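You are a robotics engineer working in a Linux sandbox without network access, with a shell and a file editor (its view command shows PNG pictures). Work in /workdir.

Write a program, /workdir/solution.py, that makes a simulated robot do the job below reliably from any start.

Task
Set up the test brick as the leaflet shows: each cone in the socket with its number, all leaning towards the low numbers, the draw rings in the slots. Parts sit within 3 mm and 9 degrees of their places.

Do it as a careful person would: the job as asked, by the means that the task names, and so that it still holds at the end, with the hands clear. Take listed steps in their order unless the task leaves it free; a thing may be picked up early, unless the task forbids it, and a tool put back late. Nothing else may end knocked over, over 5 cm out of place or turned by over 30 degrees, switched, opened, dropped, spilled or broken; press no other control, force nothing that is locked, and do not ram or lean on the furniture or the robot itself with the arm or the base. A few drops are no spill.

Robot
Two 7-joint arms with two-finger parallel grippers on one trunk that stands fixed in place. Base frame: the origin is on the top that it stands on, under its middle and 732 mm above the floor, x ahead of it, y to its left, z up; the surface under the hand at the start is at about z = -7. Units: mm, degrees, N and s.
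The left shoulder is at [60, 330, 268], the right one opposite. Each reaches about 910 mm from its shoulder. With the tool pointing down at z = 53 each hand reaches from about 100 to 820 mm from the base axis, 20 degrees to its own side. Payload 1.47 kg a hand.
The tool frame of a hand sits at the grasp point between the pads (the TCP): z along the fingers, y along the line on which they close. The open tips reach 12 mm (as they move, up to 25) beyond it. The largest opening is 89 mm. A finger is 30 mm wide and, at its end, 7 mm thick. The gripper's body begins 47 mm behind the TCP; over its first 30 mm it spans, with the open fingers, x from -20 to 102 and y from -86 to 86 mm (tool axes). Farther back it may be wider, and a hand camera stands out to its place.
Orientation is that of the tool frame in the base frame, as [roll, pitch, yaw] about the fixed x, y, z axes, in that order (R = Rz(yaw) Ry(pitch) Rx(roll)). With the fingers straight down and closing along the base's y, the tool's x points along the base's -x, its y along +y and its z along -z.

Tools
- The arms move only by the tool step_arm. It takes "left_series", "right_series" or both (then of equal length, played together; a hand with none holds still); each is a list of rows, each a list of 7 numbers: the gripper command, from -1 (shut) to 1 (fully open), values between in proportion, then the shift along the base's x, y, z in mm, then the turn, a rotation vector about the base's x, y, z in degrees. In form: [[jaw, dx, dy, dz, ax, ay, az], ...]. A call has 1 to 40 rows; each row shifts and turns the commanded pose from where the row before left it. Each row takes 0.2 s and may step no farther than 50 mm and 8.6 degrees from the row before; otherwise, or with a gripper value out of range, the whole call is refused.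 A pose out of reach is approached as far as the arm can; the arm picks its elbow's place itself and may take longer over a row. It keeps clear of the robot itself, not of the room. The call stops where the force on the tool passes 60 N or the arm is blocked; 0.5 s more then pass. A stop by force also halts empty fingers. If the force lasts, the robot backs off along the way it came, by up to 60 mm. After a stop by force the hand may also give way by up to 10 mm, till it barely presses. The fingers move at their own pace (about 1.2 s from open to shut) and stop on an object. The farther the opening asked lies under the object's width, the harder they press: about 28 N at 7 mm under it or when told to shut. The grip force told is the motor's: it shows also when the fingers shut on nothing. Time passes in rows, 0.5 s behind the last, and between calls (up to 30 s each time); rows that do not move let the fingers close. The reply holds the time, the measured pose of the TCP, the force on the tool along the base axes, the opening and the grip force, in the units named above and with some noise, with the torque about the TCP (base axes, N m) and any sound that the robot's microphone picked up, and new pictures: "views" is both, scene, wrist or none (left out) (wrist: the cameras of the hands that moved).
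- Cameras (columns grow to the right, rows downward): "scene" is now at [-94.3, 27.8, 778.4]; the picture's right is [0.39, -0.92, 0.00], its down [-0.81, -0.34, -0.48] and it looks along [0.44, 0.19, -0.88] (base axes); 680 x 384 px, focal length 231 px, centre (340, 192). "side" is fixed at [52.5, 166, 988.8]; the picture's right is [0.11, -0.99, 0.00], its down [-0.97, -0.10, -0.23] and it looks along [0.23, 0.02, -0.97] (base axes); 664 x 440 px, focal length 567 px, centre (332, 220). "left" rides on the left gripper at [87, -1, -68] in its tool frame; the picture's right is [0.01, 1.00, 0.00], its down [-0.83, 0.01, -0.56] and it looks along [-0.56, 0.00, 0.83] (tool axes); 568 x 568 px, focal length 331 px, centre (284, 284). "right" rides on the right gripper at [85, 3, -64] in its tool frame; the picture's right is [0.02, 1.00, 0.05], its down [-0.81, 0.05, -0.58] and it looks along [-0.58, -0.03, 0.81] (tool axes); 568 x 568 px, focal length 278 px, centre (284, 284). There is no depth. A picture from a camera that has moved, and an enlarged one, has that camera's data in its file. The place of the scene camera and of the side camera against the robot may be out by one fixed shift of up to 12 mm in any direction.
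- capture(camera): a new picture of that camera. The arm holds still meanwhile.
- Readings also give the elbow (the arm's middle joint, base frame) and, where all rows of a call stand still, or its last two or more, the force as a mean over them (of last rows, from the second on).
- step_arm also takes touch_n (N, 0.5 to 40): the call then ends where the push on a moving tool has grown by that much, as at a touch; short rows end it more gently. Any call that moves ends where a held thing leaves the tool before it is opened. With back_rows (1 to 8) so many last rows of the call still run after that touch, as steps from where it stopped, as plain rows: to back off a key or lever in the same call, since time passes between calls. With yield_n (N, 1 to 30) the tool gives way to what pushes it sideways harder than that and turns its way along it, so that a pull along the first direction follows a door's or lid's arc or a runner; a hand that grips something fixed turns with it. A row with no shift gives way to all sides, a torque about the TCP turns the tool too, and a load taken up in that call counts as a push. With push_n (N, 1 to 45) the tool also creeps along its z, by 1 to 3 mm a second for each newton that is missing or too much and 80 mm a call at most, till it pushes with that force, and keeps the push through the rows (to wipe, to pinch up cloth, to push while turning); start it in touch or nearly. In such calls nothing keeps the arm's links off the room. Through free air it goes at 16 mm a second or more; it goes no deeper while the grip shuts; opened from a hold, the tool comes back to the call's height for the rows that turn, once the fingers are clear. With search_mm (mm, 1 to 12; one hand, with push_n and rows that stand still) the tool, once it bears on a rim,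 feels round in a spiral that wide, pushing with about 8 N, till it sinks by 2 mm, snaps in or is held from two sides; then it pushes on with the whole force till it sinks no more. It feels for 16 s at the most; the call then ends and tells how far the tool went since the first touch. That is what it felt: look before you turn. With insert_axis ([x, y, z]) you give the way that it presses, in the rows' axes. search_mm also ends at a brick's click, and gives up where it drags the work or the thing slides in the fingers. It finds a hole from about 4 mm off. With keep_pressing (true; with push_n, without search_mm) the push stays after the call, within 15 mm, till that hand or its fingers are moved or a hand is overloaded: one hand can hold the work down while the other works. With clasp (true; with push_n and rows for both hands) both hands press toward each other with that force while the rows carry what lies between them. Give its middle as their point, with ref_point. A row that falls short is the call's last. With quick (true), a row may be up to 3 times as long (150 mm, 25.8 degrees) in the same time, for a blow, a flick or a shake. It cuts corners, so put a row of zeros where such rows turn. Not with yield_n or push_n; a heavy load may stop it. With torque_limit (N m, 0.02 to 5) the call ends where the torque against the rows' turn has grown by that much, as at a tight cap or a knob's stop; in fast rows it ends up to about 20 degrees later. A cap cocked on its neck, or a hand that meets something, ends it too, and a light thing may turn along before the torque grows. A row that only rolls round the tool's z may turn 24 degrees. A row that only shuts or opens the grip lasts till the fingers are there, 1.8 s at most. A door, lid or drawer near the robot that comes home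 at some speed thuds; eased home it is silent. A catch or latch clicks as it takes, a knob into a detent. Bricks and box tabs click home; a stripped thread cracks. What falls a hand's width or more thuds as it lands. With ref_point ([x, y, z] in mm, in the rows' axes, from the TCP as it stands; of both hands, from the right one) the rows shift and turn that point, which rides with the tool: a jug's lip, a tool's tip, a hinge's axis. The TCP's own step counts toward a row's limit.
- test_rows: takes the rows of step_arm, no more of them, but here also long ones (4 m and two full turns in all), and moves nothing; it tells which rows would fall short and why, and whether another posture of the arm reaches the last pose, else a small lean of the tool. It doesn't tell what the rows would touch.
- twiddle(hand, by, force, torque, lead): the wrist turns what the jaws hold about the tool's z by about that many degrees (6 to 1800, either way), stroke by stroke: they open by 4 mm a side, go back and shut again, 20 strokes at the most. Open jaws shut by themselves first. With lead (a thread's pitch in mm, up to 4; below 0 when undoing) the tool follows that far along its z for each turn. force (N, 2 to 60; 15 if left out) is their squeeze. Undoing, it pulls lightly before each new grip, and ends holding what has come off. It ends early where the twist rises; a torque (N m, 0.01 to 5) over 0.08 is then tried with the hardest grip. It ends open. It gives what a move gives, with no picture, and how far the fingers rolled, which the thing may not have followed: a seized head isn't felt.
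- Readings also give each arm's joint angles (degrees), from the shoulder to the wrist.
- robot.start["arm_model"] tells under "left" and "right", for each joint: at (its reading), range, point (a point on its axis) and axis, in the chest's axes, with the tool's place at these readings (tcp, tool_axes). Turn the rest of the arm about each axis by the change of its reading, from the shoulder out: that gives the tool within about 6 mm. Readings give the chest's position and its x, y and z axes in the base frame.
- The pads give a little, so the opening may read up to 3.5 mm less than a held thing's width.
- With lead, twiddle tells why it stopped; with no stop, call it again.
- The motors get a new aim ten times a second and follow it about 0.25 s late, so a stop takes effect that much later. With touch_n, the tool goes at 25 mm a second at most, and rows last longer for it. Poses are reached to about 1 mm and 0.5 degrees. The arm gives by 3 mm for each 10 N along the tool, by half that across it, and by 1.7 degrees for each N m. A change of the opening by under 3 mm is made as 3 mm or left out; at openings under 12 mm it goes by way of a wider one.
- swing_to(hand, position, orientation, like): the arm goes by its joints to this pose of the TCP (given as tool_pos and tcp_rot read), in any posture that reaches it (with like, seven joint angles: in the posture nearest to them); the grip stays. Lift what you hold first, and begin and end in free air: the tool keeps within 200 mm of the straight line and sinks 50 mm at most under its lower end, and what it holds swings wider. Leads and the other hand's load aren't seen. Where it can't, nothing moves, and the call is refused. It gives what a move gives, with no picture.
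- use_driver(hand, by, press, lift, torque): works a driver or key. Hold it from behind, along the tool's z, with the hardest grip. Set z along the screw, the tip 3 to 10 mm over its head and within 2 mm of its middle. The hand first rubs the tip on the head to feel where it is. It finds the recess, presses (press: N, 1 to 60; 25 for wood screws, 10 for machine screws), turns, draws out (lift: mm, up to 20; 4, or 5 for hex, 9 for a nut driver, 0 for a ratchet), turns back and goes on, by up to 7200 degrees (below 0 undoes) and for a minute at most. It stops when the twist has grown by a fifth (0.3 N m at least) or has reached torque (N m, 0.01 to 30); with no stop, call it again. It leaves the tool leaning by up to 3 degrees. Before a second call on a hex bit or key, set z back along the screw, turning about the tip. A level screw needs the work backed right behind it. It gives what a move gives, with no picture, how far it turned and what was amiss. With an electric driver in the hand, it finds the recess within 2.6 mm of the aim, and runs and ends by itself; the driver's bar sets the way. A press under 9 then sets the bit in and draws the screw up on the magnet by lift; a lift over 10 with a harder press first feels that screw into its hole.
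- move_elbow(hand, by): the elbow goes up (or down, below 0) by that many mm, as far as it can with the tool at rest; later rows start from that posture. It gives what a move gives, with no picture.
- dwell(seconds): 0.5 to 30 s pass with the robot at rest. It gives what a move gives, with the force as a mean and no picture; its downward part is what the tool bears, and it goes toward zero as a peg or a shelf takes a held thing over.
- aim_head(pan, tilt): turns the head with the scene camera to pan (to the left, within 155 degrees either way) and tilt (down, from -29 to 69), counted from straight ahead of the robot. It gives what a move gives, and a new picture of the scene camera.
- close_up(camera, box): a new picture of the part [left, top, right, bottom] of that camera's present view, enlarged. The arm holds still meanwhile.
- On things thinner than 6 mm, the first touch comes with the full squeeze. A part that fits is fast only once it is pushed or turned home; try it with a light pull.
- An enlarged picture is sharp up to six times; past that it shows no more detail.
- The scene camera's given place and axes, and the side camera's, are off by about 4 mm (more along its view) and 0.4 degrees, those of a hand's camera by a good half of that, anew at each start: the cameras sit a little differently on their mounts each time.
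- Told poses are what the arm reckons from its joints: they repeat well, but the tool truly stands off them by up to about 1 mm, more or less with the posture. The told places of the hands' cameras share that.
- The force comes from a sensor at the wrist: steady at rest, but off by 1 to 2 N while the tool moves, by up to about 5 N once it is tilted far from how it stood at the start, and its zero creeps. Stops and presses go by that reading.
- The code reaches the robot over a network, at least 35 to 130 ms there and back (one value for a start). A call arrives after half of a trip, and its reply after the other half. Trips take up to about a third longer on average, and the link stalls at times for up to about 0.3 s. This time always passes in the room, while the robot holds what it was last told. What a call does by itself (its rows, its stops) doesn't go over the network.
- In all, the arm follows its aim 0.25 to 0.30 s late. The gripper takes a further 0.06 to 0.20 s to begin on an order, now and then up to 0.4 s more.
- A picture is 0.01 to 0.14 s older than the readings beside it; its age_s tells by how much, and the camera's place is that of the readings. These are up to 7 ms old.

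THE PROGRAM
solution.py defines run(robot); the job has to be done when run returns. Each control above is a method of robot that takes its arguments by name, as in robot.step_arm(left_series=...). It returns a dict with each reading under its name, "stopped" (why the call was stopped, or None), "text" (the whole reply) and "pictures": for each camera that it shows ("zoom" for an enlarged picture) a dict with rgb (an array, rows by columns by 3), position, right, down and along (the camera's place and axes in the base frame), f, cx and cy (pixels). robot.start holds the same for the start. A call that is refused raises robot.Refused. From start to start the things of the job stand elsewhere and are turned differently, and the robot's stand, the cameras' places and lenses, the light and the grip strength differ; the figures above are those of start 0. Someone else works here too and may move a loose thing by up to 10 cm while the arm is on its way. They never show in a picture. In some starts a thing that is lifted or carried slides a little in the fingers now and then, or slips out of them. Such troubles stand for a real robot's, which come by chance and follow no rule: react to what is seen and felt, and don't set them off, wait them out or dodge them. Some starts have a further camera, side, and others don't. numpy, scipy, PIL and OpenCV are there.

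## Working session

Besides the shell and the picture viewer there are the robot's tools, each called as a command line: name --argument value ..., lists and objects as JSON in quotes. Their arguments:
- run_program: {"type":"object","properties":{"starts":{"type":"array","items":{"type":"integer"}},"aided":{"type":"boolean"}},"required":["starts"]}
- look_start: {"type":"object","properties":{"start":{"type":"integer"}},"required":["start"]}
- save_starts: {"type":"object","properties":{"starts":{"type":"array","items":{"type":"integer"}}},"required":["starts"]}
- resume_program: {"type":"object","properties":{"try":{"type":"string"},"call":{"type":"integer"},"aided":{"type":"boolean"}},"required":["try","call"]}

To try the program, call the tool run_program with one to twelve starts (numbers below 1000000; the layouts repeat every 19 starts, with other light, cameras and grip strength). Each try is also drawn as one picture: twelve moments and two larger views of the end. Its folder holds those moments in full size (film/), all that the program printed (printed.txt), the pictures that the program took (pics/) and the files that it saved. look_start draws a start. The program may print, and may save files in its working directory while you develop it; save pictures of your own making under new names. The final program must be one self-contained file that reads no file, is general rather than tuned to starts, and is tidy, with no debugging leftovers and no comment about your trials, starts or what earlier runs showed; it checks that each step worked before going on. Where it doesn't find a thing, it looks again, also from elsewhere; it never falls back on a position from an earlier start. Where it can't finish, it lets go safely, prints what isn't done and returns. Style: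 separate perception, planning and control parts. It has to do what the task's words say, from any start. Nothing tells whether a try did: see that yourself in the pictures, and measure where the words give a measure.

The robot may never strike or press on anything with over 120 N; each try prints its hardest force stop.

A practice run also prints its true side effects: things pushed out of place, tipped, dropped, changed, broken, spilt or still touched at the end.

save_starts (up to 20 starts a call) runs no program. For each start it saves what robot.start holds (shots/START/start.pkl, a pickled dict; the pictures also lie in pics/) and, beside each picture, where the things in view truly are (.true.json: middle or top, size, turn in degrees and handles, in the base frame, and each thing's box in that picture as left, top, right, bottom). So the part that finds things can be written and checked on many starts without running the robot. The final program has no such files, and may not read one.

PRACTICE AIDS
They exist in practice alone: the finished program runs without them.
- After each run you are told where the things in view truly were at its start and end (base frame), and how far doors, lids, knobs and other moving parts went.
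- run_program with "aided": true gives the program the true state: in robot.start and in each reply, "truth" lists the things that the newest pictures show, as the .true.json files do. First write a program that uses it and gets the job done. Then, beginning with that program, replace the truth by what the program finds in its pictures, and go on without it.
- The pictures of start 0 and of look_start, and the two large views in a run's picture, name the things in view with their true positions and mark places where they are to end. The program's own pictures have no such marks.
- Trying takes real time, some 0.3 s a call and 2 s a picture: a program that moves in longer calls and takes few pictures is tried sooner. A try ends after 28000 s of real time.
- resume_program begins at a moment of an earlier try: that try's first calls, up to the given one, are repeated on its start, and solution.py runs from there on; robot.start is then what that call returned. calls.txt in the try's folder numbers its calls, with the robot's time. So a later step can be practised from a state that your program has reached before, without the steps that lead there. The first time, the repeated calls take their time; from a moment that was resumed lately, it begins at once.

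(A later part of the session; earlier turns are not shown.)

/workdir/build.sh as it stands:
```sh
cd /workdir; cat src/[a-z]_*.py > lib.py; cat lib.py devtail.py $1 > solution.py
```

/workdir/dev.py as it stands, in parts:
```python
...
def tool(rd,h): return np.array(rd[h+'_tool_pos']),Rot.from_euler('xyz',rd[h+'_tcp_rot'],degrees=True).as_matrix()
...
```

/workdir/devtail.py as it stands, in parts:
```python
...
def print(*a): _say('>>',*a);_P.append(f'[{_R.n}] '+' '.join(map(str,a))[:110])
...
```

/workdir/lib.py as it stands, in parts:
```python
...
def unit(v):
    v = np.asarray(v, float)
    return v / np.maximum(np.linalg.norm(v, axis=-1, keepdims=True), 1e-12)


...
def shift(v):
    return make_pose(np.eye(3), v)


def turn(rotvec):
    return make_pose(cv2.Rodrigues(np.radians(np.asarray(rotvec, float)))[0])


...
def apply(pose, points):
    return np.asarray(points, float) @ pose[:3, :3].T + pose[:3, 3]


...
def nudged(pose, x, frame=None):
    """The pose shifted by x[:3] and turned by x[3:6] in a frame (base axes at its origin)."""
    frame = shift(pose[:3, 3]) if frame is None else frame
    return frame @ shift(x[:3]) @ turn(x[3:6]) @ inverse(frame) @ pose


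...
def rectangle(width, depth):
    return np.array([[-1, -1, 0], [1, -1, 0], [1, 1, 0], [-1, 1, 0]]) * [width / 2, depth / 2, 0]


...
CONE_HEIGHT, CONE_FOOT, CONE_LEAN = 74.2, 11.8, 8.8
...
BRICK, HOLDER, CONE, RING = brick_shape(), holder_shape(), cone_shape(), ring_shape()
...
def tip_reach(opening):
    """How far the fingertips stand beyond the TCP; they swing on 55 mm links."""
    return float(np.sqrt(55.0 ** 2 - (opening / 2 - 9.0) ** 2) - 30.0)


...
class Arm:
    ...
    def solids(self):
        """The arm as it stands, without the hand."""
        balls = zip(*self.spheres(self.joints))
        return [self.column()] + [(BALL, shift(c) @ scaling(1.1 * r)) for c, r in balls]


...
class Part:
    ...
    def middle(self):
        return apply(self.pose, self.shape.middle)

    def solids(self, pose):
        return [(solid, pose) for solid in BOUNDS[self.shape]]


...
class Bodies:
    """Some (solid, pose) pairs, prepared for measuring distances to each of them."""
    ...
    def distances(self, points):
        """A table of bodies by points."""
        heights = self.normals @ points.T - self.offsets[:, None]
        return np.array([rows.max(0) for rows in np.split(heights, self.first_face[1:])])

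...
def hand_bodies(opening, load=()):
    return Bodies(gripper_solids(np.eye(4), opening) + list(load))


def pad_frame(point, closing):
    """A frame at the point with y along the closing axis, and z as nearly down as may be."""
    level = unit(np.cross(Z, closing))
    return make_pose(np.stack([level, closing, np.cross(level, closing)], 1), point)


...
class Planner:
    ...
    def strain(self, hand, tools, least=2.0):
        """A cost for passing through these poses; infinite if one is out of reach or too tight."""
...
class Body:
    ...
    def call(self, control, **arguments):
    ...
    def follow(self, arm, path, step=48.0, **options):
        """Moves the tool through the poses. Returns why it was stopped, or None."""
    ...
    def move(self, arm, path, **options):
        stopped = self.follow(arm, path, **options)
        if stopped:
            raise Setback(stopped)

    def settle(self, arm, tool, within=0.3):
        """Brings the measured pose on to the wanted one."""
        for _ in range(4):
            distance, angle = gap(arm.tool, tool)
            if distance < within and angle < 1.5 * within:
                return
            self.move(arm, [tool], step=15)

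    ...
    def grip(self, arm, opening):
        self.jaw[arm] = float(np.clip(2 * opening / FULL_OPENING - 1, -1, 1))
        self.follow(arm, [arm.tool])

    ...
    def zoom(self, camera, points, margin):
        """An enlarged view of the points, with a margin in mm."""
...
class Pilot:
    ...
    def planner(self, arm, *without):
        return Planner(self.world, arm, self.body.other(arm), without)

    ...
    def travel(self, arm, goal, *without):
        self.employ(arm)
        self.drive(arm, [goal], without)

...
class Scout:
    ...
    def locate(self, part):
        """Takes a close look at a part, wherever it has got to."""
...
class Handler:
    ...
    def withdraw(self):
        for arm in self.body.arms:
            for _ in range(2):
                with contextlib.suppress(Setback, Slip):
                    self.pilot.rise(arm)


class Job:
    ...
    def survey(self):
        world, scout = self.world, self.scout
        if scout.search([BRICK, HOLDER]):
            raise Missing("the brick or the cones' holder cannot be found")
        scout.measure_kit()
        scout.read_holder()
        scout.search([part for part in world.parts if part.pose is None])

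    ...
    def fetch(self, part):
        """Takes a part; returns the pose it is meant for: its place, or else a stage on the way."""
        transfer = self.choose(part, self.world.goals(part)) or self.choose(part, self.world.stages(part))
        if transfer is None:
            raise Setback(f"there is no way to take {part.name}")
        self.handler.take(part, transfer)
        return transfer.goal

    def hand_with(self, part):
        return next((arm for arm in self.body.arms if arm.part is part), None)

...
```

```bash
cd /workdir && export OMP_NUM_THREADS=1 && cat > t38.py <<'E'
import glob,re,numpy as np
for f in sorted(glob.glob('runs/01[0-9]*/trace.txt')):
    o=[];cur='';k=0
    for l in open(f):
        w=l.split()
        if len(w)<2: continue
        if w[1]=='grip' and w[2]=='0.00': k+=1
        if w[1]=='see_hold': cur=w[3];q=w[4]
        if w[1]=='hold':
            v=np.array(re.findall(r'\[([^\]]*)\]',l)[1].split(),float)
            if np.linalg.norm(v[:3])>3.5 or np.linalg.norm(v[3:])>4: o.append(f'{w[0]} #{k} {cur} q{q} {v.round().astype(int).tolist()}')
        if 'slipped' in l: o.append(f'#{k} OUT')
    if o: print(f[5:-10],*o)
E
python t38.py; ls -d runs/01* | wc -l; python show.py 018_55:209 018_55:211:fit_part 018_55:287:fit_part
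```

```text
010_start106 [106] #3 cone q0.99 [-2, 2, 1, -5, -2, 0] [131] #4 cone q0.99 [-2, 3, 2, -4, -2, 0] [244] #8 ring q0.99 [0, 0, 5, 0, 0, 0]
010_start108 [153] #5 cone q0.88 [0, 1, 0, 0, 5, 1]
010_start110 [75] #2 cone q0.99 [1, -3, 2, 5, -2, 1] [113] #3 cone q0.94 [-2, 1, 1, -4, 0, 4]
011_start23 [217] #7 ring q0.95 [0, 0, 14, 0, 0, 0]
011_start29 [48] #1 cone q0.99 [-1, -2, 1, 5, 0, 0]
012_start20 [123] #4 cone q0.98 [-2, -2, 3, 5, -1, 0]
012_start22 [126] #4 cone q0.98 [1, 2, 1, -4, 1, 1] [181] #6 ring q0.98 [-3, 0, 9, 0, 1, 0]
013_start39 #6 OUT
013_start55 [355] #10 cone q0.98 [1, -3, 3, 4, 1, -1] [388] #11 cone q0.98 [0, -3, 0, 5, 0, -1]
018_start51 [107] #3 cone q0.97 [1, -3, 0, 4, 0, 0] #7 OUT
018_start55 [293] #7 ring q0.72 [0, 0, 4, 0, 0, 0]
018_start76 [173] #6 ring q0.97 [-1, 0, 4, 0, -2, 0]
018_start77 [250] #8 ring q0.98 [0, 0, 5, 0, -1, 0]
018_start80 [60] #1 cone q0.96 [0, -2, 2, 4, 0, 0]
018_start94 [79] #2 cone q0.98 [0, 4, 4, -5, 0, 0] [182] #6 ring q0.97 [-1, -1, 4, 0, -2, 0]
34
```

View /workdir/v/a.png

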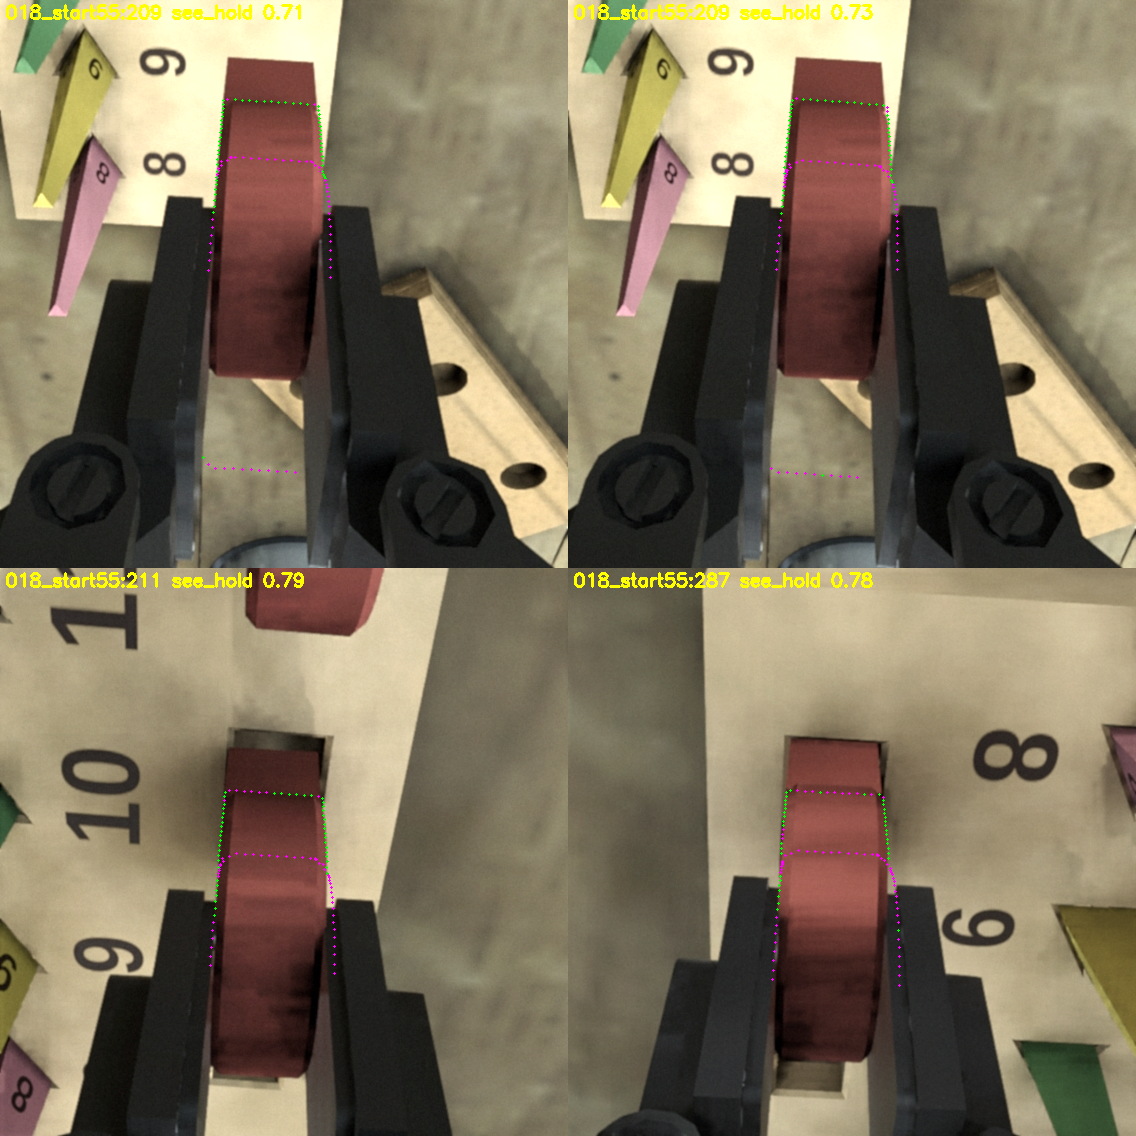

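```bash
cd /workdir && export OMP_NUM_THREADS=1 && cat > t39.py <<'E'
import glob,re,numpy as np,sys
n=0;E=[]
for f in sorted(glob.glob(f'runs/{sys.argv[1]}*/trace.txt')):
    o=[];cur=''
    for l in open(f):
        w=l.split()
        if len(w)<2: continue
        if w[1]=='see_hold': cur=w[3]
        if w[1]=='TOUCH':
            v=np.array(re.findall(r'\[([^\]]*)\]',l)[1].split(),float)
            if 'since' in l or "['" in l: o.append(f'search{v[:3].tolist()}')
            else:
                n+=1;E.append([np.hypot(*v[:2]),v[2]>10.5])
                if v[2]>10.5: o.append(f'{w[0]}{cur}{v[:3].tolist()}')
    if o: print(f[5:-10],*o[:8])
E=np.array(E);print(n,np.percentile(E[E[:,1]==0,0],[10,50,90,100]))
E
python t39.py '01[1-8]'
```

```text
011_start16 [184]ring[0.4, -0.3, 14.8] search[2.8, 0.8, -7.7]
011_start17 [109]cone[0.2, 1.0, 11.1]
011_start23 [222]ring[0.9, 0.6, 13.6] search[-1.6, 2.3, -7.2]
011_start29 [228]ring[-0.3, 0.0, 15.9]
012_start19 [148]cone[0.5, -0.5, 15.7] [207]ring[-0.1, 0.7, 14.2] search[-0.4, -0.1, -7.3] [236]ring[0.4, -0.0, 15.5] search[-1.3, -2.4, -8.5]
013_start48 [210]ring[0.5, -0.4, 14.6] search[-1.0, -0.5, -6.9]
018_start55 [216]ring[0.5, 0.6, 23.3] search[0.2, 3.2, -0.2] [224]ring[0.6, 0.5, 23.2] search[1.1, 3.1, 0.1] [232]ring[1.1, 0.6, 23.7] search[0.3, 3.4, -0.1] [246]ring[0.9, 0.9, 23.8] search[0.9, 3.2, 0.0]
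018_start76 [177]ring[0.7, 0.4, 14.9] [210]ring[-0.5, 0.4, 14.3] [237]ring[-0.3, 0.7, 14.9]
243 [0.2236068  0.58309519 0.9979899  3.60555128]
```

```bash
cd /workdir && sh build.sh && cat lib.py > solution.py && cat > e9.py <<'E'

def run(robot):
    np.set_printoptions(precision=1,suppress=True,linewidth=200)
    job=Job(robot);job.survey();w,b,pl,sc=job.world,job.body,job.pilot,job.scout
    part=w.cones[0];job.fetch(part);arm=job.hand_with(part);job.handler.withdraw()
    obs=Bodies(w.solids());c=[w.blocks[BRICK][:3,3],w.blocks[HOLDER][:3,3],arm.shoulder,np.zeros(3),*[r.middle() for r in w.rings]]
    pts=np.random.default_rng(0).dirichlet(np.ones(len(c))*.4,3000)@np.array(c);pts[:,2]=w.table+10
    d=obs.distances(pts).min(0).clip(0,130)-np.abs(np.linalg.norm((pts-arm.shoulder)[:,:2],axis=1)-400)/4-(np.linalg.norm(pts[:,:2],axis=1)<200)*100
    spot=pts[d.argmax()];print('spot',spot,d.max())
    T=arm.tool@arm.hold;pl.travel(arm,nudged(shift(spot+[0,0,110]-T[:3,3])@arm.tool,[0,0,0,0,0,0]))
    b.move(arm,[nudged(shift(-95*Z)@arm.tool,[0,0,0,15,0,0])]);arm.part=None;b.grip(arm,40);part.last_seen=spot;job.handler.withdraw()
    for kind,pitch in (('wedge',0),('wedge',36),('end',0)):
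        sc.locate(part);P=part.pose;print('pose',part.middle(),P[2,:3]*100)
        axis=unit((apply(P,[-CONE_LEAN,0,CONE_HEIGHT])-P[:3,3])*[1,1,0])
        if kind=='wedge': pt=apply(P,[0,0,9 if pitch else 20]);cl=np.cross(Z,axis);wd=17;op=35
        else: pt=apply(P,[-CONE_LEAN/2,0,CONE_HEIGHT/2]);cl=axis;wd=74*w.scale;op=88
        opts=[]
        for s in (1,-1):
            F=pad_frame(pt,s*cl);p=pitch*-np.sign(F[:3,0]@axis);F=F@turn(Y*p)
            corner=apply(F,-np.sign(p)*X*14);low=apply(F,rectangle(32,20))[:,2].min()
            T=shift([*(pt-corner)[:2],w.table-low])@F@shift(-Z*tip_reach(wd))
            opts.append((pl.planner(arm,part).strain(hand_bodies(op),[shift(Z*8)@T]),s,T))
        cost,_,T=min(opts);print(kind,pitch,cost)
        if cost==np.inf: continue
        b.grip(arm,op);pl.travel(arm,shift(Z*40)@T);b.settle(arm,shift(Z*25)@T)
        b.follow(arm,[shift(-Z*12)@T],step=1,touch_n=3);print(' touch',(arm.tool-T)[2,3],arm.force)
        b.settle(arm,shift(Z*(0.3+0.3*arm.force[2].clip(0,9)+(tip_reach(wd)-tip_reach(op))*np.cos(np.radians(pitch))))@arm.tool,within=.2)
        b.grip(arm,0);print(' closed',arm.opening,arm.force,(arm.tool-T)[2,3]);b.zoom(arm.name,[pt],50)
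        o=[]
        for k in range(3): o.append((b.follow(arm,[shift(Z*10)@arm.tool],step=5) is None,arm.opening))
        for k in range(3): b.call('dwell',seconds=8);o.append(arm.opening)
        b.zoom(arm.name,[pt+30*Z],50);print(' ',o)
        b.move(arm,[shift(-Z*24)@arm.tool],step=5) if arm.opening>5 else 0
        b.grip(arm,op);job.handler.withdraw()
E
cat e9.py >> solution.py
```

```text
(no output)
```

run_program --starts '[76,64,48,94]' --aided true

```text
start 76: the program crashed; ended at 61 s after 47 calls; force stops 0; side effects: cone is still touched; picture: runs/019_start76/film.png
truly, at the start (base frame, mm): firing cone middle [342.0, 445.0, 38.0], turned 35.0 degrees; firing cone middle [401.0, 444.0, 38.0], turned 9.0 degrees; firing cone middle [322.0, 315.0, 38.0], turned 41.0 degrees; firing cone middle [294.0, 371.0, 38.0], turned -14.0 degrees; firing cone middle [359.0, 380.0, 38.0], turned -120.0 degrees; draw ring middle [411.0, 247.0, 21.0], turned -5.0 degrees; draw ring middle [192.0, -4.0, 21.0], turned 97.0 degrees; draw ring middle [353.0, 32.0, 21.0], turned -73.0 degrees; leaflet middle [564.0, 125.0, 122.0], turned -92.0 degrees; cone holder middle [338.0, 395.0, 2.0], turned -123.0 degrees; test brick middle [256.0, 150.0, 9.0], turned -100.0 degrees
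truly, at the end (base frame, mm): firing cone middle [341.0, 445.0, 180.0], turned 35.0 degrees; firing cone middle [401.0, 444.0, 38.0], turned 9.0 degrees; firing cone middle [322.0, 315.0, 38.0], turned 41.0 degrees; firing cone middle [294.0, 371.0, 38.0], turned -14.0 degrees; firing cone middle [359.0, 380.0, 38.0], turned -120.0 degrees; draw ring middle [411.0, 247.0, 21.0], turned -5.0 degrees; draw ring middle [192.0, -4.0, 21.0], turned 97.0 degrees; draw ring middle [353.0, 32.0, 21.0], turned -73.0 degrees; cone holder middle [338.0, 395.0, 2.0], turned -123.0 degrees; leaflet middle [564.0, 125.0, 122.0], turned -92.0 degrees; test brick middle [256.0, 150.0, 9.0], turned -100.0 degrees; brush jar middle [465.0, -392.0, 59.0], turned 134.0 degrees
spot [ 62.5 203.9   2.3] 61.543544631776996
Traceback (most recent call last):
  File "solution.py", line 2082, in run
    T=arm.tool@arm.hold;pl.travel(arm,nudged(shift(spot+[0,0,110]-T[:3,3])@arm.tool,[0,0,0,0,0,0]))
                        ~~~~~~~~~^^^^^^^^^^^^^^^^^^^^^^^^^^^^^^^^^^^^^^^^^^^^^^^^^^^^^^^^^^^^^^^^^^
  File "solution.py", line 1598, in travel
    self.drive(arm, [goal], without)
    ~~~~~~~~~~^^^^^^^^^^^^^^^^^^^^^^
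  File "solution.py", line 1583, in drive
    raise Setback(f"the {arm.name} arm has no clear way")
<run_path>.Setback: the left arm has no clear way

start 64: the program crashed; ended at 188 s after 114 calls; force stops 2, the hardest at 60 N; side effects: none; picture: runs/019_start64/film.png
truly, at the start (base frame, mm): firing cone middle [328.0, 570.0, 37.0], turned 23.0 degrees; firing cone middle [328.0, 499.0, 37.0], turned 26.0 degrees; firing cone middle [332.0, 431.0, 37.0], turned 84.0 degrees; firing cone middle [277.0, 458.0, 37.0], turned 154.0 degrees; firing cone middle [278.0, 537.0, 37.0], turned -122.0 degrees; draw ring middle [144.0, 233.0, 20.0], turned -169.0 degrees; draw ring middle [559.0, 7.0, 20.0], turned 22.0 degrees; draw ring middle [477.0, -2.0, 20.0], turned 37.0 degrees; test brick middle [314.0, 232.0, 8.0], turned -99.0 degrees; brush jar middle [655.0, -180.0, 60.0], turned -158.0 degrees; leaflet middle [546.0, 378.0, 135.0], turned -81.0 degrees; cone holder middle [303.0, 498.0, 2.0], turned -89.0 degrees
truly, at the end (base frame, mm): firing cone middle [411.0, 1.0, -5.0], turned -9.0 degrees; firing cone middle [328.0, 499.0, 37.0], turned 26.0 degrees; firing cone middle [332.0, 431.0, 37.0], turned 84.0 degrees; firing cone middle [277.0, 458.0, 37.0], turned 154.0 degrees; firing cone middle [278.0, 537.0, 37.0], turned -122.0 degrees; draw ring middle [144.0, 233.0, 20.0], turned -169.0 degrees; draw ring middle [559.0, 7.0, 20.0], turned 22.0 degrees; draw ring middle [477.0, -2.0, 20.0], turned 37.0 degrees; test brick middle [314.0, 232.0, 8.0], turned -99.0 degrees; brush jar middle [655.0, -180.0, 60.0], turned -158.0 degrees; leaflet middle [546.0, 378.0, 135.0], turned -81.0 degrees
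spot [297.7   3.6   4.9] 117.22394345819151
pose [309.4  43.   -3. ] [-47.6 -82.5 -12.2]
wedge 0 1.3015922275759246
 touch -2.1102549860037136 [-0.1 -0.1  0.2]
 closed 0.0 [ 0.4 -1.   1.1] 2.9897450139962842
  [(True, 0.0), (True, 0.0), (True, 0.0), 0.0, 0.0, 0.0]
pose [411.3   4.4  -3.6] [-47.6 -82.5 -12.2]
wedge 36 1.9185684720126006
 touch -2.640677943310884 [-0.3  0.1  0.2]
 closed 14.4 [0.1 0.2 0.5] -0.8406779433108831
  [(True, 0.0), (False, 0.0), (True, 0.0), 0.0, 0.0, 0.0]
pose [410.8   1.8  -3.5] [-47.6 -82.5 -12.2]
end 0 0.8623378458494282
Traceback (most recent call last):
  File "solution.py", line 2097, in run
    b.grip(arm,op);pl.travel(arm,shift(Z*40)@T);b.settle(arm,shift(Z*25)@T)
                   ~~~~~~~~~^^^^^^^^^^^^^^^^^^^
  File "solution.py", line 1598, in travel
    self.drive(arm, [goal], without)
    ~~~~~~~~~~^^^^^^^^^^^^^^^^^^^^^^
  File "solution.py", line 1583, in drive
    raise Setback(f"the {arm.name} arm has no clear way")
<run_path>.Setback: the left arm has no clear way

start 48: the program ran to its end; ended at 189 s after 110 calls; force stops 0; side effects: none; picture: runs/019_start48/film.png
truly, at the start (base frame, mm): firing cone middle [177.0, -2.0, 40.0], turned -63.0 degrees; firing cone middle [231.0, 110.0, 40.0], turned -71.0 degrees; firing cone middle [229.0, -30.0, 40.0], turned -179.0 degrees; firing cone middle [176.0, 86.0, 40.0], turned -161.0 degrees; firing cone middle [225.0, 43.0, 40.0], turned 114.0 degrees; draw ring middle [175.0, -227.0, 23.0], turned 73.0 degrees; draw ring middle [378.0, -398.0, 23.0], turned -102.0 degrees; draw ring middle [512.0, -368.0, 23.0], turned -109.0 degrees; leaflet middle [582.0, -119.0, 126.0], turned -95.0 degrees; test brick middle [274.0, -277.0, 11.0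], turned -100.0 degrees; cone holder middle [203.0, 41.0, 4.0], turned -91.0 degrees; brush jar middle [638.0, -759.0, 60.0], turned -178.0 degrees
truly, at the end (base frame, mm): firing cone middle [372.0, -227.0, 3.0], turned -61.0 degrees; firing cone middle [231.0, 110.0, 40.0], turned -71.0 degrees; firing cone middle [229.0, -30.0, 40.0], turned -179.0 degrees; firing cone middle [176.0, 86.0, 40.0], turned -161.0 degrees; firing cone middle [225.0, 43.0, 40.0], turned 114.0 degrees; draw ring middle [175.0, -227.0, 23.0], turned 73.0 degrees; draw ring middle [378.0, -398.0, 23.0], turned -102.0 degrees; draw ring middle [512.0, -368.0, 23.0], turned -109.0 degrees; test brick middle [274.0, -277.0, 11.0], turned -100.0 degrees; leaflet middle [582.0, -119.0, 126.0], turned -95.0 degrees; cone holder middle [203.0, 41.0, 4.0], turned -91.0 degrees
spot [ 394.3 -286.9    6.9] 47.712737264623755
pose [ 387.2 -267.6   33.6] [ 0.   0.  98.7]
wedge 0 1.4506010698292864
 touch 0.3841787591770327 [-0.9  0.1  0.6]
 closed 17.6 [-0.8  0.4  0.1] 0.7841787591770313
  [(True, 17.6), (True, 17.6), (True, 17.6), 17.6, 17.6, 17.6]
pose [ 371.8 -228.4    4.4] [98.4  0.   6.9]
wedge 36 1.583617309085176
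 touch -3.046244198130129 [-0.7  0.4  0.6]
 closed 16.0 [-0.9  0.3  0.4] -2.1462441981301303
  [(True, 16.0), (True, 16.0), (True, 16.0), 16.0, 16.0, 16.0]
pose [ 371.9 -226.6    4.5] [98.4  0.   6.9]
end 0 inf

start 94: the program ran to its end; ended at 260 s after 140 calls; force stops 2, the hardest at 60 N; side effects: none; picture: runs/019_start94/film.png
truly, at the start (base frame, mm): firing cone middle [322.0, 403.0, 41.0], turned -96.0 degrees; firing cone middle [345.0, 344.0, 41.0], turned 16.0 degrees; firing cone middle [446.0, 452.0, 41.0], turned 144.0 degrees; firing cone middle [388.0, 467.0, 41.0], turned 33.0 degrees; firing cone middle [392.0, 401.0, 41.0], turned -15.0 degrees; draw ring middle [86.0, -175.0, 22.0], turned 82.0 degrees; draw ring middle [179.0, -14.0, 22.0], turned 158.0 degrees; draw ring middle [129.0, 186.0, 22.0], turned -114.0 degrees; leaflet middle [541.0, -12.0, 135.0], turned -134.0 degrees; cone holder middle [373.0, 417.0, 3.0], turned -134.0 degrees; test brick middle [333.0, 155.0, 10.0], turned -137.0 degrees
truly, at the end (base frame, mm): firing cone middle [237.0, 266.0, -4.0], turned -161.0 degrees; firing cone middle [345.0, 344.0, 41.0], turned 16.0 degrees; firing cone middle [446.0, 452.0, 41.0], turned 144.0 degrees; firing cone middle [388.0, 467.0, 41.0], turned 33.0 degrees; firing cone middle [392.0, 401.0, 41.0], turned -15.0 degrees; draw ring middle [86.0, -175.0, 22.0], turned 82.0 degrees; draw ring middle [179.0, -14.0, 22.0], turned 158.0 degrees; draw ring middle [129.0, 186.0, 22.0], turned -114.0 degrees; test brick middle [333.0, 155.0, 10.0], turned -137.0 degrees; cone holder middle [373.0, 417.0, 3.0], turned -134.0 degrees; leaflet middle [541.0, -12.0, 135.0], turned -134.0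 degrees
spot [215.5 279.7   3.4] 45.346053968463885
pose [249.8 273.2  -4.4] [-51.3 -88.8 -13.1]
wedge 0 5.354117166221561
 touch -0.23236386179215884 [ 0.5 -0.1  0.2]
 closed 12.1 [ 1.2 -0.7  4.3] 4.267636138207841
  [(False, 2.3), (False, 0.0), (True, 0.0), 0.0, 0.0, 0.0]
pose [238.6 265.6  -4.5] [-51.3 -88.8 -13.1]
wedge 36 1.7459595919492201
 touch -0.7627868190993183 [0.1 0.3 0. ]
 closed 13.7 [1.4 0.6 7.2] 2.0372131809006824
  [(True, 2.3), (False, 0.0), (True, 0.0), 0.0, 0.0, 0.0]
pose [238.7 266.1  -3.9] [-51.3 -88.8 -13.1]
end 0 4.117899693445815
 touch -3.3092426717024592 [ 0.2 -0.6  1.2]
 closed 79.2 [ 1.6 -0.4  3.9] 1.890757328297541
  [(True, 79.2), (True, 79.2), (True, 79.2), 79.2, 79.2, 79.2]
```

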